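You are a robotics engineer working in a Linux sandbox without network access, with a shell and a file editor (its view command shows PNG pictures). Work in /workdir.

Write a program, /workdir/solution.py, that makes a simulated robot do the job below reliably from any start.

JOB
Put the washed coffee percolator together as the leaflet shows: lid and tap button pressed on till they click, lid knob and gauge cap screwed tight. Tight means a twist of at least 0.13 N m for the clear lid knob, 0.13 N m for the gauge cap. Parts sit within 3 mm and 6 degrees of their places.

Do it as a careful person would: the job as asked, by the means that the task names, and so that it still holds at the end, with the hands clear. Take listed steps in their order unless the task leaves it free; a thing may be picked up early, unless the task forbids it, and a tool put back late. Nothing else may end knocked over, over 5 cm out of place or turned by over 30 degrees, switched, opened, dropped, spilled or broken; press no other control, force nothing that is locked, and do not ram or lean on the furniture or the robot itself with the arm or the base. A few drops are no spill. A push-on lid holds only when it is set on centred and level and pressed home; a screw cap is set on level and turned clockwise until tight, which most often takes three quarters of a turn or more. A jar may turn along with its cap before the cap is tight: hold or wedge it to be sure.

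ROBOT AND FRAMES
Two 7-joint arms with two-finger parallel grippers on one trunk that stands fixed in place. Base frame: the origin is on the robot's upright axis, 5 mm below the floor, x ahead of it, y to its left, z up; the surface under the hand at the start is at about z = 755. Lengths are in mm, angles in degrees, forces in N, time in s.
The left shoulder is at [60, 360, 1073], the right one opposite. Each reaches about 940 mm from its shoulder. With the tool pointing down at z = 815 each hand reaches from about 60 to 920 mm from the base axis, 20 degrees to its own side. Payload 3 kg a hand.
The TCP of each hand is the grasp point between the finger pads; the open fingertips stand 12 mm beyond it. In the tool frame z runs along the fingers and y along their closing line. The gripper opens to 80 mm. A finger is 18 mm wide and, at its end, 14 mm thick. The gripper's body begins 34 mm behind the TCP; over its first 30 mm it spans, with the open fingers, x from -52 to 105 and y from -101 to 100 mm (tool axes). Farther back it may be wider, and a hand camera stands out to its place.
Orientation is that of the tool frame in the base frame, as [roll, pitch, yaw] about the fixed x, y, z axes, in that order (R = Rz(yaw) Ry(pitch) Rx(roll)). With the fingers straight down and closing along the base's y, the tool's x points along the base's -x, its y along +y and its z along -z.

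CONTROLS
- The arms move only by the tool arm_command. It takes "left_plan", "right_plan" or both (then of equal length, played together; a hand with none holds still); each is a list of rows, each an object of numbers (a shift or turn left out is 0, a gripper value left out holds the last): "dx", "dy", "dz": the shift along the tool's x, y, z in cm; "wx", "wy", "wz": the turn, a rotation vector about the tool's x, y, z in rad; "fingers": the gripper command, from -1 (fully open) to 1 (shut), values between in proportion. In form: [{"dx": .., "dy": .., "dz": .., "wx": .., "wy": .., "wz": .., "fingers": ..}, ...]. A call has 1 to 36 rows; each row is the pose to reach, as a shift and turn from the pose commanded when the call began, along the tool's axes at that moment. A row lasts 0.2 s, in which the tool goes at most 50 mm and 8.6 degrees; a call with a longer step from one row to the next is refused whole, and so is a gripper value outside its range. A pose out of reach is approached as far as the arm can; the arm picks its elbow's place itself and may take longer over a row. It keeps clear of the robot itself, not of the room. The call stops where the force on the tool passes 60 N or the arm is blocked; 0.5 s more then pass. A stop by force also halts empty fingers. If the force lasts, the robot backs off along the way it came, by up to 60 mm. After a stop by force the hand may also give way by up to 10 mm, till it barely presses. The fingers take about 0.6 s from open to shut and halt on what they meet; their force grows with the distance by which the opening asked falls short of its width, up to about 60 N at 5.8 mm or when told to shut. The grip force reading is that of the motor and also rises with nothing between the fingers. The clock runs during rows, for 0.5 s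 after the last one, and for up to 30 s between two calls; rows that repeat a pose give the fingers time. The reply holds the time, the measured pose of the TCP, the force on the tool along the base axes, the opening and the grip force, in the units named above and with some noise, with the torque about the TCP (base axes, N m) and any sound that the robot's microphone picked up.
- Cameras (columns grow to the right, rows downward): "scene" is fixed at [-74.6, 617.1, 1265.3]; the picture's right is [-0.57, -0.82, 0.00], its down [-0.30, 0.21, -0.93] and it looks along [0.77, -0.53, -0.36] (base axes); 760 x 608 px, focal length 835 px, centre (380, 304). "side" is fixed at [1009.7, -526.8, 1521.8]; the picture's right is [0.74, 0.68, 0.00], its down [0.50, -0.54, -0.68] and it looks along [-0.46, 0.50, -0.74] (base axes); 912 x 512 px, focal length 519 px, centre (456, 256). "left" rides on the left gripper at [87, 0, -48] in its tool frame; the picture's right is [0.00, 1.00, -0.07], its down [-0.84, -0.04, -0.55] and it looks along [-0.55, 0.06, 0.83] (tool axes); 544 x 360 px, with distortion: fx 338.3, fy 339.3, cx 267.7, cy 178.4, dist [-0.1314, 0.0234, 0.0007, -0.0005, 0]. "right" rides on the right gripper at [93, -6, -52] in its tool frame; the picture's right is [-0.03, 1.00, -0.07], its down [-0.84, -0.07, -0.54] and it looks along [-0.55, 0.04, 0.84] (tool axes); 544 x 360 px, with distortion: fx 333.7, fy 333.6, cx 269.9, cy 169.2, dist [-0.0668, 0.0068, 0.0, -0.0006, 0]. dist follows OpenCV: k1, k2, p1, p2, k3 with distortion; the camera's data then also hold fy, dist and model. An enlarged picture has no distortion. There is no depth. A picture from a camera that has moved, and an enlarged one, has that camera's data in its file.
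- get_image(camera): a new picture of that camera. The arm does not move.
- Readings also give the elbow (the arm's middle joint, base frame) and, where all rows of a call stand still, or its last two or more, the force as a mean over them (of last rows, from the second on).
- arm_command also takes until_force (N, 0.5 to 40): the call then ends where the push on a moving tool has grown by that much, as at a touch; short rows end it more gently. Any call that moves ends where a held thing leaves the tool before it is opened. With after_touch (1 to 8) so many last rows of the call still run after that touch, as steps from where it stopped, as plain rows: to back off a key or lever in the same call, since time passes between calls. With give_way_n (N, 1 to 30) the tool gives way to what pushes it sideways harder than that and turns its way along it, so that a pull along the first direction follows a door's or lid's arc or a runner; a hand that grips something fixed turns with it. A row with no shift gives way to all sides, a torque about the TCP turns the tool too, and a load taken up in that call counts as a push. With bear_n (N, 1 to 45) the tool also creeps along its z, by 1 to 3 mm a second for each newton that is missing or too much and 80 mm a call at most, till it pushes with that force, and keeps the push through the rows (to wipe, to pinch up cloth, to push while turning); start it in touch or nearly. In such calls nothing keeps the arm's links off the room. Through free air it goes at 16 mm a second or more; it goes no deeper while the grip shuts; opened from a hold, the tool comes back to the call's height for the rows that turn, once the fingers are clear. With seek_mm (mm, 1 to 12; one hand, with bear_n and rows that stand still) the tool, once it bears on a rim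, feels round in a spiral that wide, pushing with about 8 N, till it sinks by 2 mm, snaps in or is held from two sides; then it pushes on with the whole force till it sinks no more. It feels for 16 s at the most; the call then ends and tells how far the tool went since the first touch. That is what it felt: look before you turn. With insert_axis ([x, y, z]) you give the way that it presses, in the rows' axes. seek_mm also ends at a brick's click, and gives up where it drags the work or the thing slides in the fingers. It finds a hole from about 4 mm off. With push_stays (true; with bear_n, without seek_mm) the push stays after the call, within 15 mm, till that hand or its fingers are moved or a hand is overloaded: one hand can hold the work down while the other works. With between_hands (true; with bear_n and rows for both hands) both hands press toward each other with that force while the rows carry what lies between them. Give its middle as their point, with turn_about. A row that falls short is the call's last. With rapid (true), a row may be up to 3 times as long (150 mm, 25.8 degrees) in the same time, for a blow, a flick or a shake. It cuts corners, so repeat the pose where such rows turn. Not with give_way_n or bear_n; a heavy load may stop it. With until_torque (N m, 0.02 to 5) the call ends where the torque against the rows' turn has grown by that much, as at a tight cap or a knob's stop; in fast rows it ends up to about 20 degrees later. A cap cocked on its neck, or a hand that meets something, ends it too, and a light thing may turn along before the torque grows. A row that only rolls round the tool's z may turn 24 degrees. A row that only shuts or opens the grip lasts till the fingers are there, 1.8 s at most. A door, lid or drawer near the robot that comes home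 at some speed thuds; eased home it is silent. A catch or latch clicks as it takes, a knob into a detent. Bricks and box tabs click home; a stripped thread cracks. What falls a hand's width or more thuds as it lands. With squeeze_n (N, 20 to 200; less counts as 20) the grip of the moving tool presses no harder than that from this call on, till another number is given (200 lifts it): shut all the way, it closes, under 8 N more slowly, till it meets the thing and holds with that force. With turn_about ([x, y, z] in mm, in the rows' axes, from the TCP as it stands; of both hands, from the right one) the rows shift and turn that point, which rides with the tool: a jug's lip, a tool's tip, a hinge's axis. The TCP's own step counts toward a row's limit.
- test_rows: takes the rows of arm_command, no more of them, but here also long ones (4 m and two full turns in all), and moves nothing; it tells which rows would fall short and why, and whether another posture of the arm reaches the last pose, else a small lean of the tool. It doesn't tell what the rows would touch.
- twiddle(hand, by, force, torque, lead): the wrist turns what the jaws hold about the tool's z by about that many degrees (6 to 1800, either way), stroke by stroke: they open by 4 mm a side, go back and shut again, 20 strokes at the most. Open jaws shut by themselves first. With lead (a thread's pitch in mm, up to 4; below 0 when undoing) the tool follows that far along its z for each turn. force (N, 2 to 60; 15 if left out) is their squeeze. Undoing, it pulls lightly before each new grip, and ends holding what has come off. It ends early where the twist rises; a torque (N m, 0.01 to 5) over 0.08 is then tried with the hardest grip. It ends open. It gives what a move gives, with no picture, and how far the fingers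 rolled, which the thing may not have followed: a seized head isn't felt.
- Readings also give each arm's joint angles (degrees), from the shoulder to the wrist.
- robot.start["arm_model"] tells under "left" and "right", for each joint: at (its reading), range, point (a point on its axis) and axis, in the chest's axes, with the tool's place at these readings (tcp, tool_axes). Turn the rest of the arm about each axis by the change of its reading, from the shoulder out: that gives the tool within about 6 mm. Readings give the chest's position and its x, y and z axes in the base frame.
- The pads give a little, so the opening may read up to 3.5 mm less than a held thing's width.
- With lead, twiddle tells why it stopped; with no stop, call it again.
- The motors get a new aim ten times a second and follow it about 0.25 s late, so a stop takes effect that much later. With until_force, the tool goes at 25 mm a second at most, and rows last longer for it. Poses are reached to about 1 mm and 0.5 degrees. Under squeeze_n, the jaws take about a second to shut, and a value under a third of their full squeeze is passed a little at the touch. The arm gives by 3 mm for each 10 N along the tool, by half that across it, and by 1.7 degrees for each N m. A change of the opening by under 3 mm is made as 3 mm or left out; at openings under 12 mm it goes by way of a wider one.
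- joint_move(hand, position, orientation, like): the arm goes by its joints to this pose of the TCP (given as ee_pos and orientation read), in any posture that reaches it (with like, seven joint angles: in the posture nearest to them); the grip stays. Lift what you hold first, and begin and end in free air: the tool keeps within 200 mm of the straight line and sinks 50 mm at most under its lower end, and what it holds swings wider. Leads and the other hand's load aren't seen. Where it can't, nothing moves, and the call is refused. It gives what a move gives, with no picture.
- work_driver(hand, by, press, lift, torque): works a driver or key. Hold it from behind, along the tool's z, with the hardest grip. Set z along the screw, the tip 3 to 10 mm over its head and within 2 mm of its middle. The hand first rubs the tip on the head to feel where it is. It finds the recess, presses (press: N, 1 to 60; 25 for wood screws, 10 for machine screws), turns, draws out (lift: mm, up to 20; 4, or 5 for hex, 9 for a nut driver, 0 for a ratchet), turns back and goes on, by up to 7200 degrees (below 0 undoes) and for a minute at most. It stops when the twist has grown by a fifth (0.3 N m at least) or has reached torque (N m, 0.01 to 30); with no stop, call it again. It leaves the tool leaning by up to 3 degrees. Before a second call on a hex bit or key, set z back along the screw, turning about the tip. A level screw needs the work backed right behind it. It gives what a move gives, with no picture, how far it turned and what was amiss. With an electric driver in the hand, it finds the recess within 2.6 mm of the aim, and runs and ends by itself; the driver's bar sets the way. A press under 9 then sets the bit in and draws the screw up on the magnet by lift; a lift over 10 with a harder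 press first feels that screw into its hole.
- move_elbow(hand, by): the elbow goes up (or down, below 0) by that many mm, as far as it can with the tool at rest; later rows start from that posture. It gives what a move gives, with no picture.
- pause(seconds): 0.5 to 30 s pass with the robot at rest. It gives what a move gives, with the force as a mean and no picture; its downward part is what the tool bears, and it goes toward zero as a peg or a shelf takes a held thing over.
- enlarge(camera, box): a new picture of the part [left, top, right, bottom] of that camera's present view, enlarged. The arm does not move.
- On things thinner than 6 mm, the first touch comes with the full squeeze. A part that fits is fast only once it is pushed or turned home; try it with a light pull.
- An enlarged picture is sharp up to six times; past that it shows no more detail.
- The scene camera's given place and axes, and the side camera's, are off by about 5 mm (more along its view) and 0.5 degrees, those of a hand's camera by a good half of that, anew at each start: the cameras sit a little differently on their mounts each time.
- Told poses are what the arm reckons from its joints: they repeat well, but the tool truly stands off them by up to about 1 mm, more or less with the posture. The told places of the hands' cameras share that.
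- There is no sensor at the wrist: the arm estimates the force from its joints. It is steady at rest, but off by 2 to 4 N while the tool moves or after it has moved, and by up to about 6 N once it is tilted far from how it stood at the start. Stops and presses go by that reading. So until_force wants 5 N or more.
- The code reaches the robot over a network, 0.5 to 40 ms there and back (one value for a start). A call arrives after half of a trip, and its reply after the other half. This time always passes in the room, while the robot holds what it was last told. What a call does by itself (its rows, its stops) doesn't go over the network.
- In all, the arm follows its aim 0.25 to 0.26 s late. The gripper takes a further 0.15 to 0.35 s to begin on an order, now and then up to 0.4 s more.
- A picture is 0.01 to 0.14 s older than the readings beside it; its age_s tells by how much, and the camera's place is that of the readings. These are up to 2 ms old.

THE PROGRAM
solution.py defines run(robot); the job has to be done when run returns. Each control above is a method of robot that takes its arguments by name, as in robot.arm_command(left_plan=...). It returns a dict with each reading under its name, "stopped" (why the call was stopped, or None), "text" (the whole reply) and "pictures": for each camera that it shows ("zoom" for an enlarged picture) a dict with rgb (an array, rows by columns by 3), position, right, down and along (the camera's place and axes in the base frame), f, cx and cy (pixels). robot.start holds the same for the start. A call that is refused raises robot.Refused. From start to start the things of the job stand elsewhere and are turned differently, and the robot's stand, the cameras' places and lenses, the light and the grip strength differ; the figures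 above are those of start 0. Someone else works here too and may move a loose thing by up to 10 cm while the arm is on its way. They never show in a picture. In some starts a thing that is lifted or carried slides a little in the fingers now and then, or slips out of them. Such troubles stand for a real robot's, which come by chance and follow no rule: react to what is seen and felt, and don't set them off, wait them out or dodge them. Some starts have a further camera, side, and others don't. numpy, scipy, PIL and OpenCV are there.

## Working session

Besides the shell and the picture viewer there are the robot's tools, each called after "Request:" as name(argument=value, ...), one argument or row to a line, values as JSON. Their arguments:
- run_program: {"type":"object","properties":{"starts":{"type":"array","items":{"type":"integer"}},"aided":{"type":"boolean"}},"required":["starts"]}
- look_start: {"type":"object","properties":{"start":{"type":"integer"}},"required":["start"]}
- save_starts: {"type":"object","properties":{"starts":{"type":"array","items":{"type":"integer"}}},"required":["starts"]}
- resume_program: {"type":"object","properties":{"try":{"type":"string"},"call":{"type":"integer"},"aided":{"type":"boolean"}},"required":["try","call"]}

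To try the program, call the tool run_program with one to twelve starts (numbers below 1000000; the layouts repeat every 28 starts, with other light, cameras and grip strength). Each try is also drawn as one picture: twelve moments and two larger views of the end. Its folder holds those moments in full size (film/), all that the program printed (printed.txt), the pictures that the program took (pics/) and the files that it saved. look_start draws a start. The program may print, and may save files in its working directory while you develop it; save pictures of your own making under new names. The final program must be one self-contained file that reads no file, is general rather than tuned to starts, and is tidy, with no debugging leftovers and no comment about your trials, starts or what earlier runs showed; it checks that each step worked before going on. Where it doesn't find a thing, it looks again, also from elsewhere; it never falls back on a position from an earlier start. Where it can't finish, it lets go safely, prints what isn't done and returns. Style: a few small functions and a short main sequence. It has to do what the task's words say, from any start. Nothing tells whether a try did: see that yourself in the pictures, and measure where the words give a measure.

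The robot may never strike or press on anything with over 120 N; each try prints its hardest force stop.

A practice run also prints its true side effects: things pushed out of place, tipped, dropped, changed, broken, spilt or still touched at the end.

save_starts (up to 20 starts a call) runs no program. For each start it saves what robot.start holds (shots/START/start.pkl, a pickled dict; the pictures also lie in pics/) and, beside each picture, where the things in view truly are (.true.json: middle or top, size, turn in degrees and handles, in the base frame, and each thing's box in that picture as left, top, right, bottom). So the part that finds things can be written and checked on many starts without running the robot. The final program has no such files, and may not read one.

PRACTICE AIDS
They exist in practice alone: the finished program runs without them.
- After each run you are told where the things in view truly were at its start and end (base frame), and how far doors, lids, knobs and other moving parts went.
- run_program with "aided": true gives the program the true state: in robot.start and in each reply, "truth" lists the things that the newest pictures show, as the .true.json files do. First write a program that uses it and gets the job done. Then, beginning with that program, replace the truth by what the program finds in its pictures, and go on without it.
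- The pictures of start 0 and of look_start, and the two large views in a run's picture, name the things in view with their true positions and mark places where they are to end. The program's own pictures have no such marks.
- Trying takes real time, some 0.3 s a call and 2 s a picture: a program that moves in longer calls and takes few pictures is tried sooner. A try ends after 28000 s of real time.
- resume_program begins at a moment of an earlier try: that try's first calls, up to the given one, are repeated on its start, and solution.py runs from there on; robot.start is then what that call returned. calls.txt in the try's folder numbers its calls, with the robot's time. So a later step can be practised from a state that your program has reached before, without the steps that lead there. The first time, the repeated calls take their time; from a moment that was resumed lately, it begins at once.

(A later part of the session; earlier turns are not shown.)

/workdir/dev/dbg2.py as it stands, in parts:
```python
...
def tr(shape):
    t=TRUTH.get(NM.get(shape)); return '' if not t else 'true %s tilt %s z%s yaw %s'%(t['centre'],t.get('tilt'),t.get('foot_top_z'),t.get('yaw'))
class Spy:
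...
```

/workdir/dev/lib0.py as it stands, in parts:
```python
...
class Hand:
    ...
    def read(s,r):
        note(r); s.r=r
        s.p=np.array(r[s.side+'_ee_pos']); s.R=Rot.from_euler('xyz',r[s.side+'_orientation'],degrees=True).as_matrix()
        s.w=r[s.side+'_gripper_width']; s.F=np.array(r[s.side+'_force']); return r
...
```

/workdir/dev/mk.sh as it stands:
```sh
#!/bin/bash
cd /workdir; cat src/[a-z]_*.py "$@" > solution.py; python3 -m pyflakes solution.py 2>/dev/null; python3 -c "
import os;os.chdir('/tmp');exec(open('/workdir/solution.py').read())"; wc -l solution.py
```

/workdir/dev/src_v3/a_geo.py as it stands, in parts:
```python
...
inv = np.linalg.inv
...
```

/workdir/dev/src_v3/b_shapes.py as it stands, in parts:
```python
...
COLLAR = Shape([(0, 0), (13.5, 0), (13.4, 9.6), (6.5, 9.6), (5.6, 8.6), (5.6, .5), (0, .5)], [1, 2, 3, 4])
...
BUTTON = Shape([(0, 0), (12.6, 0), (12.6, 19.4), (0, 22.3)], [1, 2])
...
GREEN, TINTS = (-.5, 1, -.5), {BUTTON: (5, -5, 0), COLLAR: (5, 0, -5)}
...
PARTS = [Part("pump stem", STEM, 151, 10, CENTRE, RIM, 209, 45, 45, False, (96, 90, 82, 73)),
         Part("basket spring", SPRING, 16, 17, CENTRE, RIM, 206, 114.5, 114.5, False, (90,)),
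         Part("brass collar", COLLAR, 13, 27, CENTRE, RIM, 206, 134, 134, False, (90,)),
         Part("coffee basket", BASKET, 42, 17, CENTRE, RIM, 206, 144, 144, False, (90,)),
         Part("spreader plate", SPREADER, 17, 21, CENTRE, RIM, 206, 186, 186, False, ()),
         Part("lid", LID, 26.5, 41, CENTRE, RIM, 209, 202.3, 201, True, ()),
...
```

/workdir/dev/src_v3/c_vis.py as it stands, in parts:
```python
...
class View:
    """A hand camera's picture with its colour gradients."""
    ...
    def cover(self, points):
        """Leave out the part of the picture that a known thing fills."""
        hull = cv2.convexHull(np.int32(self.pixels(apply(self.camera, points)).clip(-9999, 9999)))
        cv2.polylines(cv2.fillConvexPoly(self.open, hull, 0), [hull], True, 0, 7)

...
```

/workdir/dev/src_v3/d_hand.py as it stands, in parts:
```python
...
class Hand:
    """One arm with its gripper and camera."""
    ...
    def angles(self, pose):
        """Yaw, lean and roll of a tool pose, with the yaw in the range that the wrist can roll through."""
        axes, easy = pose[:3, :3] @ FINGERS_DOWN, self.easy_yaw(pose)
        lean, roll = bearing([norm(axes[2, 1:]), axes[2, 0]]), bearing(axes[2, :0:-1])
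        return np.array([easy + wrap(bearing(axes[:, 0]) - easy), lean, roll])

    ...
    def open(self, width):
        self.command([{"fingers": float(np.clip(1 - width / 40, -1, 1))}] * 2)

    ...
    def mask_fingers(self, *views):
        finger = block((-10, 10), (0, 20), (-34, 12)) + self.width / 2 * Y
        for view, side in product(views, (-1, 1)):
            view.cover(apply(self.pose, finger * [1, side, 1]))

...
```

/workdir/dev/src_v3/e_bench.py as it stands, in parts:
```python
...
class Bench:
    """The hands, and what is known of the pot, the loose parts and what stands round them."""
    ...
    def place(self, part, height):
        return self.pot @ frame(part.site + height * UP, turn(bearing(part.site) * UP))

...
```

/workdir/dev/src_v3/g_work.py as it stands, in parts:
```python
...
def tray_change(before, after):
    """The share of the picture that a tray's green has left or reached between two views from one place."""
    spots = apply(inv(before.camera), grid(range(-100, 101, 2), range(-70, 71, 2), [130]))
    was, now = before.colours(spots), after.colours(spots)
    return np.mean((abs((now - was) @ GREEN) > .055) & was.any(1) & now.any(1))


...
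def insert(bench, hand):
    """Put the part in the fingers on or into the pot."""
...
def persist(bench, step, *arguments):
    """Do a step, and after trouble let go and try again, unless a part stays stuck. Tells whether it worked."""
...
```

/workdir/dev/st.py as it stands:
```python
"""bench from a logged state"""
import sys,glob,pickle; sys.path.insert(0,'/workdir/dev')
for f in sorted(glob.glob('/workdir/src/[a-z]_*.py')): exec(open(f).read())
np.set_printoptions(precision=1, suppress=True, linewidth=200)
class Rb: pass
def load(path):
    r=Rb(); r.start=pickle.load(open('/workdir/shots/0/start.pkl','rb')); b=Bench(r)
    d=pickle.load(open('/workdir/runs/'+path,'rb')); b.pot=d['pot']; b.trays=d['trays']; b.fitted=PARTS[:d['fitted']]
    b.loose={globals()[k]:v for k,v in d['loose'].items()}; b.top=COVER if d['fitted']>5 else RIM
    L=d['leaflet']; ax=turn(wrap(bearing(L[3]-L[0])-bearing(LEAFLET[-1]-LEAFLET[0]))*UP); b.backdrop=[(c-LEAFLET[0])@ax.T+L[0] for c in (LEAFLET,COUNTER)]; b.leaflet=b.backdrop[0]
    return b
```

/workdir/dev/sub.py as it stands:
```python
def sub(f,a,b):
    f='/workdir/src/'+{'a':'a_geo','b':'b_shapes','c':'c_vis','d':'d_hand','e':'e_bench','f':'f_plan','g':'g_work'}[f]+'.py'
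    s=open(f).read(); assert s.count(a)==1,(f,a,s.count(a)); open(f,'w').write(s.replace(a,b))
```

```bash
cd /workdir && python3 - <<'E'
import sys; sys.path.insert(0,'dev')
from sub import sub
sub('g','''    """The share of the picture that a tray's green has left or reached between two views from one place."""''','''    """The share of a tray's green that has come or gone between two views from one place."""''')
sub('g','''    return np.mean((abs((now - was) @ GREEN) > .055) & was.any(1) & now.any(1))
''','''    greens = np.array([was, now]) @ GREEN * was.any(1) * now.any(1)
    return np.mean(np.ptp(greens, axis=0) > .055) / (np.mean(greens.max(0) > .055) + .02)
''')
sub('g','''tray_change(before, after) > .02''','''tray_change(before, after) > .065''')
E
cat dev/sv.py | head -20; cat > dev/tc3.py <<'E'
import sys; sys.path.insert(0,'dev')
from sv import *
import json
b=load('071_start174/state30.pkl')
for n,m,h in ((155,161,b.hands[0]),(207,215,b.hands[1])):
    h.mount=np.eye(4); h.bias=np.zeros(3)
    V=[View(dict(json.load(open('runs/076_start260/pics/%d_zoom.json'%k)),rgb=cv2.imread('runs/076_start260/pics/%d_zoom.png'%k)[...,::-1].copy()),h) for k in(n,m)]
    for v,w in zip(V,(41,26)): h.pose=v.given@inv(h.camera); h.width=w; h.mask_fingers(v)
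    for dz in 0,30: V[1].cover(COLLAR.cloud+[*h.pose[:2,3],752+dz])
    print(tray_change(*V))
E
OMP_NUM_THREADS=1 python3 dev/tc3.py
```

```text
"""replay the first survey of a logged run"""
import sys,json,os; sys.path.insert(0,'/workdir/dev')
from st import *
import st
def pictures(run):
    out=[]
    for f in sorted(glob.glob('/workdir/runs/%s/pics/*_zoom.json'%run)):
        j=json.load(open(f)); j['file']=f[:-4]+'png'; out.append(j)
    return out
def first_survey(run):
    s=sorted(glob.glob('/workdir/runs/%s/state*.pkl'%run),key=lambda f:int(f.split('state')[1][:-4]))
    b=load(s[0].split('runs/')[1]); d=pickle.load(open(s[0],'rb')); b.middle=b.pot[:3,3]
    for h,(m,bias) in zip(b.hands,d['hands']): h.mount,h.bias=m,bias
    P=pictures(run); stations=[]; i=0
    while len(stations)<4:
        if all(norm(np.subtract(P[i]['position'],p['position']))<2 for p in P[i:i+5]):
            stations.append([View(dict(p,rgb=cv2.imread(p['file'])[...,::-1].copy()),b.hands[len(stations)//2]) for p in P[i:i+5]]); i+=4
            h=b.hands[(len(stations)-1)//2]; h.pose=stations[-1][0].given@inv(h.camera); h.width=80; h.mask_fingers(*stations[-1])
        i+=1
    d=pickle.load(open(s[1],'rb')); b.trays=d['trays']; b.loose={getattr(st,k):v for k,v in d['loose'].items()}
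0.40610044283813573
0.321849169775437
```

```bash
cd /workdir && cat > /tmp/t1.py <<'E'
def potnow(robot,tag):
    im=robot.get_image(camera='scene'); cv2.imwrite('p_%s%d.png'%(tag,ST['n']),im['pictures']['scene']['rgb'][...,::-1])
    t=TRUTH['coffee percolator']; return t['centre'],t['yaw'],t['tilt'],tr(BUTTON)
_bear=Hand.bear
def bear(s,force,*a,**k):
    if force==45 and s.width<30: print('call',ST['n'],s.side,'before',s.at,s.angles(s.pose),potnow(s.robot,'a'))
    _bear(s,force,*a,**k)
    if force==45 and s.width<30: print([v for k,v in s.reply.items() if k.endswith(('t_force','_ee_pos','_width')) or k in('heard','stopped')],potnow(s.robot,'b'))
Hand.bear=bear
def run(robot):
    b=Bench(Spy(robot))
    try:
        persist(b,size_up)
        print([persist(b,mount,PARTS[k]) for k in ((5,9) if b.pot[0,3]>500 else (2,))])
    except SystemExit: pass
E
dev/mk.sh dev/dbg2.py /tmp/t1.py
```

```text
1604 solution.py
```

Request:
run_program(
  starts=[263,260],
  aided=true,
)

```text
start 263: the program ran to its end; ended at 331 s after 204 calls; force stops 0; side effects: none; picture: runs/077_start263/film.png
truly, at the start (base frame, mm): coffee percolator middle [553.0, 116.0, 857.0], turned -89.0 degrees; pump stem middle [672.0, 371.0, 840.0], turned 105.0 degrees; basket spring middle [445.0, 338.0, 772.0], turned -139.0 degrees; brass collar middle [525.0, 476.0, 767.0], turned 44.0 degrees; coffee basket middle [541.0, 370.0, 783.0], turned -61.0 degrees; spreader plate middle [669.0, 452.0, 771.0], turned 25.0 degrees; gauge tube middle [657.0, -200.0, 825.0], turned 142.0 degrees; percolator lid middle [710.0, -74.0, 777.0], turned 100.0 degrees; clear lid knob middle [604.0, -111.0, 776.0], turned 175.0 degrees; gauge cap middle [564.0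, -212.0, 775.0], turned -80.0 degrees; tap button middle [544.0, -152.0, 772.0], turned -99.0 degrees; green parts tray middle [585.0, 423.0, 764.0], turned -93.0 degrees; green parts tray middle [672.0, -126.0, 769.0], turned -69.0 degrees; coffee percolator leaflet middle [848.0, 161.0, 1044.0], turned -84.0 degrees
truly, at the end (base frame, mm): coffee percolator middle [564.0, 112.0, 857.0], turned -79.0 degrees; pump stem middle [672.0, 371.0, 840.0], turned 105.0 degrees; basket spring middle [445.0, 338.0, 772.0], turned -139.0 degrees; brass collar middle [525.0, 476.0, 767.0], turned 44.0 degrees; coffee basket middle [541.0, 370.0, 783.0], turned -61.0 degrees; spreader plate middle [669.0, 452.0, 771.0], turned 25.0 degrees; gauge tube middle [657.0, -200.0, 825.0], turned 142.0 degrees; percolator lid middle [588.0, 117.0, 966.0], turned -174.0 degrees; clear lid knob middle [604.0, -111.0, 776.0], turned 175.0 degrees; gauge cap middle [564.0, -212.0, 775.0], turned -80.0 degrees; tap button middle [481.0, 97.0, 839.0], turned 95.0 degrees
truly, parts that move: mash mill crank turns from 0 (shut) to 360 (open) degrees: -0 at the start, -0 to -0 on the way, -0 at the end; cheese grater crank turns from 0 (shut) to 360 (open) degrees: -0 at the start, -0 to -0 on the way, -0 at the end
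call 187 right before [481.17  96.67 846.46] [-4.5 23.  -0. ] ([564.0, 112.0, 857.0], -79.0, 0, 'true [481.0, 96.0, 840.0] tilt 0 z[830.0, 851.0] yaw 91.0')
[None, [586.2, 176.4, 974.5], [-1.4, 1.4, 29.6], 0.0, [481.9, 96.6, 840.4], [-3.8, -10.0, 43.7], 23.8, 'snap'] ([564.0, 112.0, 857.0], -79.0, 0, 'true [481.0, 97.0, 839.0] tilt 0 z[828.0, 850.0] yaw 95.0')
[True, True]

start 260: the program ran to its end; ended at 298 s after 180 calls; force stops 0; side effects: none; picture: runs/077_start260/film.png
truly, at the start (base frame, mm): coffee percolator middle [429.0, -86.0, 849.0], turned -82.0 degrees; pump stem middle [380.0, -375.0, 830.0], turned -1.0 degrees; basket spring middle [623.0, -388.0, 761.0], turned 116.0 degrees; brass collar middle [265.0, 49.0, 757.0], turned -3.0 degrees; coffee basket middle [438.0, -290.0, 772.0], turned -179.0 degrees; spreader plate middle [547.0, -252.0, 760.0], turned -71.0 degrees; gauge tube middle [367.0, 144.0, 816.0], turned 13.0 degrees; percolator lid middle [451.0, 237.0, 767.0], turned -162.0 degrees; clear lid knob middle [340.0, 238.0, 765.0], turned -66.0 degrees; gauge cap middle [293.0, 157.0, 764.0], turned -28.0 degrees; tap button middle [283.0, 243.0, 762.0], turned 121.0 degrees; coffee percolator leaflet middle [675.0, -44.0, 1033.0], turned -85.0 degrees; cheese grater crank middle [887.0, -308.0, 1055.0], turned to -0.0 degrees (shut 0.0, open 360.0); mash mill crank middle [850.0, 61.0, 1061.0], turned to -0.0 degrees (shut 0.0, open 360.0); green parts tray middle [473.0, -329.0, 753.0], turned -71.0 degrees; green parts tray middle [408.0, 198.0, 758.0], turned -79.0 degrees
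truly, at the end (base frame, mm): coffee percolator middle [429.0, -86.0, 849.0], turned -82.0 degrees; pump stem middle [380.0, -375.0, 830.0], turned -1.0 degrees; basket spring middle [623.0, -388.0, 761.0], turned 116.0 degrees; brass collar middle [266.0, 49.0, 759.0], turned -5.0 degrees; coffee basket middle [438.0, -290.0, 772.0], turned -179.0 degrees; spreader plate middle [547.0, -252.0, 760.0], turned -71.0 degrees; gauge tube middle [376.0, 228.0, 757.0], turned 21.0 degrees; percolator lid middle [453.0, 236.0, 767.0], turned -162.0 degrees; clear lid knob middle [342.0, 236.0, 765.0], turned -64.0 degrees; gauge cap middle [295.0, 156.0, 764.0], turned -28.0 degrees; tap button middle [285.0, 241.0, 762.0], turned 122.0 degrees; green parts tray middle [409.0, 196.0, 758.0], turned -80.0 degrees
truly, parts that move: cheese grater crank turns from 0 (shut) to 360 (open) degrees: -0 at the start, -0 to -0 on the way, -0 at the end; mash mill crank turns from 0 (shut) to 360 (open) degrees: -0 at the start, -0 to -0 on the way, -0 at the end
Trouble: the brass collar is stuck fast in the tray's rim
Trouble: the brass collar is stuck fast in the tray's rim
Trouble: the brass collar is stuck fast in the tray's rim
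[False]
```

```bash
cd /workdir && dev/mk.sh && wc -l solution.py && python3 -c "import ast;ast.parse(open('solution.py').read())" && grep -n "truth\|log\.txt\|open(" solution.py | head; diff solution.py dev/solution_075.py
```

```text
1511 solution.py
1511 solution.py
568:    def open(self, width):
1103:    hand.open(part.width * bench.scale + np.clip(room, 6, PLAY))
1195:        hand.open(hand.width + 12)
1279:    hand.open(24)
1382:    hand.open(74)
1406:        hand.open(width + 11)
1440:        hand.open(hand.width + 8)
1152c1152
<     """The share of a tray's green that has come or gone between two views from one place."""
---
>     """The share of the picture that a tray's green has left or reached between two views from one place."""
1155,1156c1155
<     greens = np.array([was, now]) @ GREEN * was.any(1) * now.any(1)
<     return np.mean(np.ptp(greens, axis=0) > .055) / (np.mean(greens.max(0) > .055) + .02)
---
>     return np.mean((abs((now - was) @ GREEN) > .055) & was.any(1) & now.any(1))
1167c1166
<     if tray_change(before, after) > .065:
---
>     if tray_change(before, after) > .02:
```

Request:
run_program(
  starts=[264,265,266,267,268,269,270,271,272,273],
)

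```text
start 264: the program ran to its end; ended at 654 s after 353 calls; force stops 0; side effects: none; picture: runs/078_start264/film.png
truly, at the start (base frame, mm): coffee percolator middle [696.0, 83.0, 854.0], turned 87.0 degrees; pump stem middle [876.0, 366.0, 835.0], turned -71.0 degrees; basket spring middle [745.0, 214.0, 763.0], turned -56.0 degrees; brass collar middle [826.0, 441.0, 757.0], turned 102.0 degrees; coffee basket middle [695.0, 338.0, 774.0], turned -136.0 degrees; spreader plate middle [858.0, 277.0, 761.0], turned -103.0 degrees; gauge tube middle [744.0, -208.0, 820.0], turned 177.0 degrees; percolator lid middle [866.0, -94.0, 769.0], turned 172.0 degrees; clear lid knob middle [720.0, -110.0, 767.0], turned -72.0 degrees; gauge cap middle [697.0, -197.0, 766.0], turned -132.0 degrees; tap button middle [650.0, -115.0, 764.0], turned -35.0 degrees; green parts tray middle [748.0, 333.0, 754.0], turned -86.0 degrees
truly, at the end (base frame, mm): coffee percolator middle [745.0, 74.0, 854.0], turned -74.0 degrees; pump stem middle [769.0, 81.0, 875.0], turned -102.0 degrees; basket spring middle [744.0, 213.0, 763.0], turned -54.0 degrees; brass collar middle [819.0, 445.0, 757.0], turned 105.0 degrees; coffee basket middle [691.0, 337.0, 774.0], turned -135.0 degrees; spreader plate middle [846.0, 385.0, 761.0], turned -100.0 degrees; gauge tube middle [744.0, -208.0, 820.0], turned 177.0 degrees; percolator lid middle [866.0, -94.0, 769.0], turned 172.0 degrees; clear lid knob middle [720.0, -110.0, 767.0], turned -72.0 degrees; gauge cap middle [697.0, -197.0, 766.0], turned -132.0 degrees; tap button middle [650.0, -115.0, 764.0], turned -35.0 degrees
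truly, parts that move: mash mill crank turns from 0 (shut) to 360 (open) degrees: -0 at the start, -0 to -0 on the way, -0 at the end
Trouble: the left hand fell short
Trouble: the fingers missed the basket spring
Trouble: the basket spring is stuck fast in the tray's rim
Trouble: the basket spring is stuck fast in the tray's rim
Trouble: the basket spring is stuck fast in the tray's rim
Not done: basket spring, brass collar, coffee basket, spreader plate, lid, lid knob, gauge tube, gauge cap, tap button

start 265: the program ran to its end; ended at 1076 s after 686 calls; force stops 0; side effects: none; picture: runs/078_start265/film.png
truly, at the start (base frame, mm): coffee percolator middle [744.0, 99.0, 863.0], turned -101.0 degrees; pump stem middle [789.0, -106.0, 844.0], turned -133.0 degrees; basket spring middle [612.0, 196.0, 768.0], turned -156.0 degrees; brass collar middle [635.0, -137.0, 768.0], turned 168.0 degrees; coffee basket middle [806.0, -231.0, 784.0], turned -101.0 degrees; spreader plate middle [870.0, -132.0, 772.0], turned -81.0 degrees; gauge tube middle [701.0, 277.0, 829.0], turned -104.0 degrees; percolator lid middle [844.0, 365.0, 780.0], turned -5.0 degrees; clear lid knob middle [724.0, 415.0, 778.0], turned -66.0 degrees; gauge cap middle [618.0, 326.0, 777.0], turned -126.0 degrees; tap button middle [645.0, 395.0, 774.0], turned -164.0 degrees
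truly, at the end (base frame, mm): coffee percolator middle [740.0, 89.0, 863.0], turned -84.0 degrees; pump stem middle [765.0, 92.0, 883.0], turned -155.0 degrees; basket spring middle [764.0, 93.0, 882.0], turned -126.0 degrees; brass collar middle [764.0, 91.0, 897.0], turned 128.0 degrees; coffee basket middle [766.0, 92.0, 923.0], turned -110.0 degrees; spreader plate middle [766.0, 92.0, 953.0], turned -60.0 degrees; gauge tube middle [701.0, 18.0, 884.0], turned -145.0 degrees; percolator lid middle [765.0, 92.0, 975.0], turned 1.0 degrees; clear lid knob middle [765.0, 92.0, 999.0], turned 55.0 degrees; gauge cap middle [701.0, 19.0, 943.0], turned 171.0 degrees; tap button middle [654.0, 80.0, 845.0], turned -53.0 degrees
truly, parts that move: mash mill crank turns from 0 (shut) to 360 (open) degrees: -0 at the start, -0 to -0 on the way, -0 at the end; cheese grater crank turns from 0 (shut) to 360 (open) degrees: -0 at the start, -0 to -0 on the way, -0 at the end
Trouble: the gauge cap is not where it was seen
The percolator is put together.

start 266: the program ran to its end; ended at 745 s after 407 calls; force stops 0; side effects: none; picture: runs/078_start266/film.png
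truly, at the start (base frame, mm): coffee percolator middle [645.0, 46.0, 847.0], turned -80.0 degrees; pump stem middle [672.0, 401.0, 828.0], turned -52.0 degrees; basket spring middle [740.0, 202.0, 751.0], turned 146.0 degrees; brass collar middle [556.0, 430.0, 751.0], turned 179.0 degrees; coffee basket middle [624.0, 299.0, 768.0], turned -171.0 degrees; spreader plate middle [760.0, 398.0, 755.0], turned -10.0 degrees; gauge tube middle [557.0, -287.0, 813.0], turned -105.0 degrees; percolator lid middle [678.0, -191.0, 763.0], turned -130.0 degrees; clear lid knob middle [568.0, -110.0, 761.0], turned -178.0 degrees; gauge cap middle [496.0, -248.0, 760.0], turned 176.0 degrees; tap button middle [483.0, -136.0, 758.0], turned -129.0 degrees; green parts tray middle [693.0, 341.0, 748.0], turned -87.0 degrees; green parts tray middle [628.0, -201.0, 754.0], turned -87.0 degrees; coffee percolator leaflet middle [894.0, 47.0, 1028.0], turned -95.0 degrees
truly, at the end (base frame, mm): coffee percolator middle [709.0, 117.0, 847.0], turned -78.0 degrees; pump stem middle [735.0, 121.0, 868.0], turned -72.0 degrees; basket spring middle [740.0, 204.0, 751.0], turned 146.0 degrees; brass collar middle [556.0, 431.0, 751.0], turned 179.0 degrees; coffee basket middle [591.0, 281.0, 768.0], turned -143.0 degrees; spreader plate middle [760.0, 398.0, 755.0], turned -10.0 degrees; gauge tube middle [557.0, -287.0, 813.0], turned -105.0 degrees; percolator lid middle [678.0, -191.0, 763.0], turned -130.0 degrees; clear lid knob middle [568.0, -110.0, 761.0], turned -178.0 degrees; gauge cap middle [496.0, -248.0, 760.0], turned 176.0 degrees; tap button middle [483.0, -136.0, 758.0], turned -129.0 degrees; coffee percolator leaflet middle [902.0, 48.0, 1028.0],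 turned -97.0 degrees; green parts tray middle [693.0, 341.0, 748.0], turned -87.0 degrees; green parts tray middle [628.0, -201.0, 754.0], turned -87.0 degrees
truly, parts that move: mash mill crank turns from 0 (shut) to 360 (open) degrees: -0 at the start, -0 to -0 on the way, -0 at the end; cheese grater crank turns from 0 (shut) to 360 (open) degrees: -0 at the start, -0 to -0 on the way, -0 at the end; citrus press lever turns from 0 (shut) to 80 (open) degrees: -0 at the start, -0 to -0 on the way, -0 at the end
Trouble: the basket spring is not where it was seen
Trouble: the basket spring is not where it was seen
Trouble: the basket spring is not where it was seen
Trouble: the basket spring is not where it was seen
Trouble: the fingers missed the basket spring
Trouble: the fingers missed the basket spring
Trouble: the basket spring is not where it was seen
Trouble: the basket spring is not where it was seen
Not done: basket spring, brass collar, coffee basket, spreader plate, lid, lid knob, gauge tube, gauge cap, tap button

start 267: the program ran to its end; ended at 1229 s after 739 calls; force stops 0; side effects: none; picture: runs/078_start267/film.png
truly, at the start (base frame, mm): coffee percolator middle [547.0, 140.0, 856.0], turned -96.0 degrees; pump stem middle [467.0, 308.0, 799.0], turned -87.0 degrees; basket spring middle [432.0, 194.0, 761.0], turned -174.0 degrees; brass collar middle [676.0, 369.0, 762.0], turned -62.0 degrees; coffee basket middle [528.0, 331.0, 778.0], turned -45.0 degrees; spreader plate middle [590.0, 452.0, 765.0], turned -20.0 degrees; gauge tube middle [568.0, -208.0, 822.0], turned 132.0 degrees; percolator lid middle [670.0, -82.0, 773.0], turned -99.0 degrees; clear lid knob middle [558.0, -59.0, 771.0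], turned -12.0 degrees; gauge cap middle [500.0, -181.0, 770.0], turned 145.0 degrees; tap button middle [477.0, -98.0, 767.0], turned -32.0 degrees; green parts tray middle [540.0, 399.0, 759.0], turned -89.0 degrees; coffee percolator leaflet middle [822.0, 158.0, 1038.0], turned -85.0 degrees; cheese grater crank middle [1037.0, -103.0, 1060.0], turned to -0.0 degrees (shut 0.0, open 360.0); green parts tray middle [621.0, -115.0, 763.0], turned -75.0 degrees; cheese bowl middle [1052.0, -268.0, 910.0], turned 169.0 degrees
truly, at the end (base frame, mm): coffee percolator middle [638.0, 119.0, 856.0], turned -83.0 degrees; pump stem middle [663.0, 122.0, 877.0], turned -149.0 degrees; basket spring middle [664.0, 122.0, 876.0], turned -88.0 degrees; brass collar middle [664.0, 122.0, 890.0], turned -168.0 degrees; coffee basket middle [663.0, 122.0, 917.0], turned -45.0 degrees; spreader plate middle [664.0, 122.0, 947.0], turned -14.0 degrees; gauge tube middle [600.0, 47.0, 878.0], turned 135.0 degrees; percolator lid middle [663.0, 121.0, 970.0], turned -65.0 degrees; clear lid knob middle [663.0, 121.0, 993.0], turned -72.0 degrees; gauge cap middle [599.0, 47.0, 936.0], turned 12.0 degrees; tap button middle [551.0, 108.0, 837.0], turned 140.0 degrees; coffee percolator leaflet middle [841.0, 158.0, 1038.0], turned -86.0 degrees
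truly, parts that move: cheese grater crank turns from 0 (shut) to 360 (open) degrees: -0 at the start, -0 to -0 on the way, -0 at the end
Trouble: the basket spring is not where it was seen
The percolator is put together.

start 268: the program ran to its end; ended at 940 s after 582 calls; force stops 0; side effects: perk lid was dropped, not set down; picture: runs/078_start268/film.png
truly, at the start (base frame, mm): coffee percolator middle [613.0, 97.0, 849.0], turned -81.0 degrees; pump stem middle [654.0, 454.0, 763.0], turned 63.0 degrees; basket spring middle [538.0, 281.0, 759.0], turned 89.0 degrees; brass collar middle [613.0, 457.0, 754.0], turned 33.0 degrees; coffee basket middle [693.0, 307.0, 771.0], turned -127.0 degrees; spreader plate middle [699.0, 415.0, 758.0], turned 99.0 degrees; gauge tube middle [538.0, -275.0, 816.0], turned 9.0 degrees; percolator lid middle [690.0, -211.0, 766.0], turned -75.0 degrees; clear lid knob middle [580.0, -147.0, 764.0], turned 32.0 degrees; gauge cap middle [484.0, -213.0, 763.0], turned -80.0 degrees; tap button middle [496.0, -134.0, 760.0], turned -165.0 degrees; green parts tray middle [699.0, 359.0, 752.0], turned -96.0 degrees; coffee percolator leaflet middle [873.0, 57.0, 1031.0], turned -93.0 degrees; green parts tray middle [616.0, -204.0, 756.0], turned -103.0 degrees
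truly, at the end (base frame, mm): coffee percolator middle [613.0, 97.0, 849.0], turned -81.0 degrees; pump stem middle [638.0, 101.0, 870.0], turned 49.0 degrees; basket spring middle [637.0, 101.0, 869.0], turned 84.0 degrees; brass collar middle [638.0, 100.0, 884.0], turned 92.0 degrees; coffee basket middle [639.0, 102.0, 910.0], turned -89.0 degrees; spreader plate middle [638.0, 101.0, 940.0], turned 101.0 degrees; gauge tube middle [538.0, -275.0, 816.0], turned 9.0 degrees; percolator lid middle [665.0, -49.0, 761.0], turned 53.0 degrees; clear lid knob middle [580.0, -147.0, 764.0], turned 32.0 degrees; gauge cap middle [484.0, -213.0, 763.0], turned -80.0 degrees; tap button middle [496.0, -134.0, 760.0], turned -165.0 degrees
truly, parts that move: mash mill crank turns from 0 (shut) to 360 (open) degrees: -0 at the start, -0 to -0 on the way, -0 at the end; citrus press lever turns from 0 (shut) to 80 (open) degrees: -0 at the start, -0 to -0 on the way, -0 at the end
Trouble: something is in the way of the pump stem
Trouble: stopped in row 8 (right hand): the held thing left the tool; the commanded pose is now the measured one
Trouble: the lid is not to be seen
Trouble: the lid is not where it was seen
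Trouble: the lid cannot be reached safely
Trouble: the lid cannot be reached safely
Trouble: the lid is not to be seen
Trouble: the lid cannot be reached safely
Trouble: the lid is not where it was seen
Not done: lid, lid knob, gauge tube, gauge cap, tap button

start 269: the program ran to its end; ended at 1089 s after 664 calls; force stops 0; side effects: none; picture: runs/078_start269/film.png
truly, at the start (base frame, mm): coffee percolator middle [467.0, -12.0, 849.0], turned -77.0 degrees; pump stem middle [418.0, -375.0, 830.0], turned 160.0 degrees; basket spring middle [353.0, -82.0, 753.0], turned -174.0 degrees; brass collar middle [398.0, -245.0, 754.0], turned 174.0 degrees; coffee basket middle [529.0, -221.0, 770.0], turned 122.0 degrees; spreader plate middle [547.0, -338.0, 758.0], turned -24.0 degrees; gauge tube middle [542.0, 306.0, 815.0], turned -75.0 degrees; percolator lid middle [397.0, 232.0, 765.0], turned 24.0 degrees; clear lid knob middle [517.0, 178.0, 763.0], turned 42.0 degrees; gauge cap middle [603.0, 298.0, 762.0], turned -26.0 degrees; tap button middle [593.0, 228.0, 760.0], turned -102.0 degrees; coffee percolator leaflet middle [730.0, 2.0, 1030.0], turned -83.0 degrees; mash mill crank middle [901.0, 113.0, 1059.0], turned to -0.0 degrees (shut 0.0, open 360.0); green parts tray middle [477.0, 240.0, 756.0], turned 100.0 degrees; green parts tray middle [540.0, -267.0, 751.0], turned 94.0 degrees; cheese bowl middle [940.0, -403.0, 903.0], turned 164.0 degrees
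truly, at the end (base frame, mm): coffee percolator middle [466.0, -11.0, 849.0], turned -80.0 degrees; pump stem middle [490.0, -6.0, 870.0], turned -159.0 degrees; basket spring middle [489.0, -5.0, 869.0], turned -94.0 degrees; brass collar middle [491.0, -6.0, 883.0], turned -117.0 degrees; coffee basket middle [490.0, -7.0, 910.0], turned 146.0 degrees; spreader plate middle [491.0, -6.0, 940.0], turned -60.0 degrees; gauge tube middle [431.0, -85.0, 871.0], turned -112.0 degrees; percolator lid middle [491.0, -7.0, 963.0], turned 91.0 degrees; clear lid knob middle [491.0, -7.0, 987.0], turned 105.0 degrees; gauge cap middle [430.0, -85.0, 930.0], turned -129.0 degrees; tap button middle [379.0, -26.0, 829.0], turned -18.0 degrees; green parts tray middle [477.0, 240.0, 756.0], turned 100.0 degrees
truly, parts that move: mash mill crank turns from 0 (shut) to 360 (open) degrees: -0 at the start, -0 to -0 on the way, -0 at the end
Trouble: the gauge cap is not where it was seen
The percolator is put together.

start 270: the program ran to its end; ended at 512 s after 323 calls; force stops 0; side effects: none; picture: runs/078_start270/film.png
truly, at the start (base frame, mm): coffee percolator middle [690.0, -92.0, 846.0], turned -111.0 degrees; pump stem middle [732.0, 206.0, 827.0], turned 96.0 degrees; basket spring middle [656.0, 108.0, 758.0], turned -96.0 degrees; brass collar middle [784.0, 271.0, 753.0], turned 95.0 degrees; coffee basket middle [754.0, 117.0, 769.0], turned -96.0 degrees; spreader plate middle [902.0, 211.0, 758.0], turned -35.0 degrees; gauge tube middle [646.0, -431.0, 813.0], turned -3.0 degrees; percolator lid middle [804.0, -359.0, 764.0], turned -152.0 degrees; clear lid knob middle [660.0, -298.0, 762.0], turned 112.0 degrees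; gauge cap middle [625.0, -370.0, 761.0], turned 15.0 degrees; tap button middle [591.0, -301.0, 759.0], turned 98.0 degrees; green parts tray middle [769.0, 170.0, 750.0], turned -96.0 degrees; green parts tray middle [731.0, -353.0, 755.0], turned -91.0 degrees; coffee percolator leaflet middle [992.0, -103.0, 1030.0], turned -96.0 degrees
truly, at the end (base frame, mm): coffee percolator middle [686.0, -102.0, 846.0], turned -80.0 degrees; pump stem middle [711.0, -98.0, 866.0], turned 123.0 degrees; basket spring middle [710.0, -97.0, 865.0], turned -115.0 degrees; brass collar middle [710.0, -98.0, 879.0], turned 138.0 degrees; coffee basket middle [711.0, -98.0, 905.0], turned -41.0 degrees; spreader plate middle [900.0, 203.0, 758.0], turned -31.0 degrees; gauge tube middle [646.0, -431.0, 813.0], turned -3.0 degrees; percolator lid middle [804.0, -359.0, 764.0], turned -152.0 degrees; clear lid knob middle [660.0, -298.0, 762.0], turned 112.0 degrees; gauge cap middle [625.0, -370.0, 761.0], turned 15.0 degrees; tap button middle [591.0, -301.0, 759.0], turned 98.0 degrees
truly, parts that move: mash mill crank turns from 0 (shut) to 360 (open) degrees: -0 at the start, -0 to -0 on the way, -0 at the end; cheese grater crank turns from 0 (shut) to 360 (open) degrees: -0 at the start, -0 to -0 on the way, -0 at the end
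Trouble: the spreader plate is stuck fast in the tray's rim
Trouble: the spreader plate is stuck fast in the tray's rim
Trouble: the spreader plate is stuck fast in the tray's rim
Not done: spreader plate, lid, lid knob, gauge tube, gauge cap, tap button

start 271: the program ran to its end; ended at 1095 s after 675 calls; force stops 0; side effects: none; picture: runs/078_start271/film.png
truly, at the start (base frame, mm): coffee percolator middle [675.0, -110.0, 846.0], turned -104.0 degrees; pump stem middle [591.0, 198.0, 827.0], turned 162.0 degrees; basket spring middle [526.0, -167.0, 753.0], turned 73.0 degrees; brass collar middle [718.0, 185.0, 753.0], turned -4.0 degrees; coffee basket middle [660.0, 66.0, 769.0], turned 147.0 degrees; spreader plate middle [817.0, 78.0, 757.0], turned -87.0 degrees; gauge tube middle [654.0, -435.0, 813.0], turned 136.0 degrees; percolator lid middle [746.0, -369.0, 764.0], turned -79.0 degrees; clear lid knob middle [611.0, -324.0, 762.0], turned 45.0 degrees; gauge cap middle [558.0, -324.0, 761.0], turned -32.0 degrees; tap button middle [563.0, -426.0, 759.0], turned -102.0 degrees; green parts tray middle [693.0, -388.0, 755.0], turned -90.0 degrees; green parts tray middle [735.0, 122.0, 750.0], turned -96.0 degrees; coffee percolator leaflet middle [918.0, -146.0, 1030.0], turned -96.0 degrees
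truly, at the end (base frame, mm): coffee percolator middle [669.0, -108.0, 846.0], turned -102.0 degrees; pump stem middle [693.0, -113.0, 866.0], turned 179.0 degrees; basket spring middle [692.0, -112.0, 865.0], turned 121.0 degrees; brass collar middle [693.0, -112.0, 879.0], turned 1.0 degrees; coffee basket middle [694.0, -113.0, 905.0], turned 136.0 degrees; spreader plate middle [693.0, -113.0, 934.0], turned -173.0 degrees; gauge tube middle [611.0, -162.0, 867.0], turned 172.0 degrees; percolator lid middle [693.0, -113.0, 957.0], turned -33.0 degrees; clear lid knob middle [693.0, -113.0, 980.0], turned -56.0 degrees; gauge cap middle [611.0, -162.0, 924.0], turned 99.0 degrees; tap button middle [585.0, -90.0, 827.0], turned 87.0 degrees
Trouble: the lid knob is not where it was seen
The percolator is put together.

start 272: the program ran to its end; ended at 1371 s after 740 calls; force stops 0; side effects: none; picture: runs/078_start272/film.png
truly, at the start (base frame, mm): coffee percolator middle [579.0, -131.0, 864.0], turned -109.0 degrees; pump stem middle [586.0, 204.0, 845.0], turned 170.0 degrees; basket spring middle [719.0, -142.0, 767.0], turned 117.0 degrees; brass collar middle [548.0, 145.0, 767.0], turned 156.0 degrees; coffee basket middle [672.0, 92.0, 784.0], turned -138.0 degrees; spreader plate middle [673.0, 225.0, 771.0], turned 76.0 degrees; gauge tube middle [499.0, -460.0, 830.0], turned 20.0 degrees; percolator lid middle [669.0, -415.0, 779.0], turned -47.0 degrees; clear lid knob middle [559.0, -346.0, 777.0], turned 86.0 degrees; gauge cap middle [461.0, -424.0, 776.0], turned 49.0 degrees; tap button middle [481.0, -307.0, 773.0], turned -120.0 degrees; coffee percolator leaflet middle [846.0, -157.0, 1043.0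], turned -97.0 degrees; green parts tray middle [601.0, -406.0, 769.0], turned -107.0 degrees; green parts tray middle [676.0, 158.0, 764.0], turned -92.0 degrees
truly, at the end (base frame, mm): coffee percolator middle [555.0, -77.0, 864.0], turned -78.0 degrees; pump stem middle [579.0, -72.0, 886.0], turned -171.0 degrees; basket spring middle [578.0, -71.0, 885.0], turned -142.0 degrees; brass collar middle [579.0, -71.0, 900.0], turned 69.0 degrees; coffee basket middle [579.0, -72.0, 927.0], turned -49.0 degrees; spreader plate middle [580.0, -71.0, 958.0], turned 66.0 degrees; gauge tube middle [523.0, -154.0, 887.0], turned 75.0 degrees; percolator lid middle [580.0, -71.0, 981.0], turned -6.0 degrees; clear lid knob middle [580.0, -71.0, 1005.0], turned -177.0 degrees; gauge cap middle [522.0, -154.0, 947.0], turned -103.0 degrees; tap button middle [467.0, -96.0, 844.0], turned 59.0 degrees
truly, parts that move: mash mill crank turns from 0 (shut) to 360 (open) degrees: -0 at the start, -0 to -0 on the way, -0 at the end; cheese grater crank turns from 0 (shut) to 360 (open) degrees: -0 at the start, -0 to -0 on the way, -0 at the end
Trouble: the basket spring is not where it was seen
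The percolator is put together.

start 273: the program ran to its end; ended at 1087 s after 688 calls; force stops 0; side effects: none; picture: runs/078_start273/film.png
truly, at the start (base frame, mm): coffee percolator middle [629.0, 77.0, 853.0], turned -76.0 degrees; pump stem middle [527.0, -149.0, 834.0], turned 50.0 degrees; basket spring middle [757.0, -252.0, 763.0], turned 115.0 degrees; brass collar middle [554.0, -237.0, 759.0], turned 2.0 degrees; coffee basket middle [649.0, -243.0, 775.0], turned -91.0 degrees; spreader plate middle [746.0, -138.0, 762.0], turned 49.0 degrees; gauge tube middle [622.0, 290.0, 820.0], turned -169.0 degrees; percolator lid middle [769.0, 342.0, 770.0], turned -112.0 degrees; clear lid knob middle [622.0, 406.0, 768.0], turned 175.0 degrees; gauge cap middle [549.0, 315.0, 767.0], turned -165.0 degrees; tap button middle [548.0, 356.0, 765.0], turned -28.0 degrees; green parts tray middle [656.0, -199.0, 756.0], turned -86.0 degrees; green parts tray middle [681.0, 327.0, 761.0], turned -91.0 degrees; coffee percolator leaflet middle [910.0, 55.0, 1036.0], turned -94.0 degrees
truly, at the end (base frame, mm): coffee percolator middle [628.0, 81.0, 853.0], turned -95.0 degrees; pump stem middle [654.0, 78.0, 874.0], turned 28.0 degrees; basket spring middle [655.0, 77.0, 872.0], turned 159.0 degrees; brass collar middle [655.0, 78.0, 887.0], turned 56.0 degrees; coffee basket middle [654.0, 77.0, 913.0], turned -103.0 degrees; spreader plate middle [655.0, 78.0, 943.0], turned 92.0 degrees; gauge tube middle [577.0, 20.0, 875.0], turned 113.0 degrees; percolator lid middle [653.0, 78.0, 965.0], turned -149.0 degrees; clear lid knob middle [653.0, 78.0, 989.0], turned 71.0 degrees; gauge cap middle [576.0, 20.0, 933.0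], turned -176.0 degrees; tap button middle [542.0, 89.0, 834.0], turned 131.0 degrees
truly, parts that move: mash mill crank turns from 0 (shut) to 360 (open) degrees: -0 at the start, -0 to -0 on the way, -0 at the end
Trouble: the gauge tube does not show in its place
Trouble: the gauge cap is not where it was seen
The percolator is put together.
```

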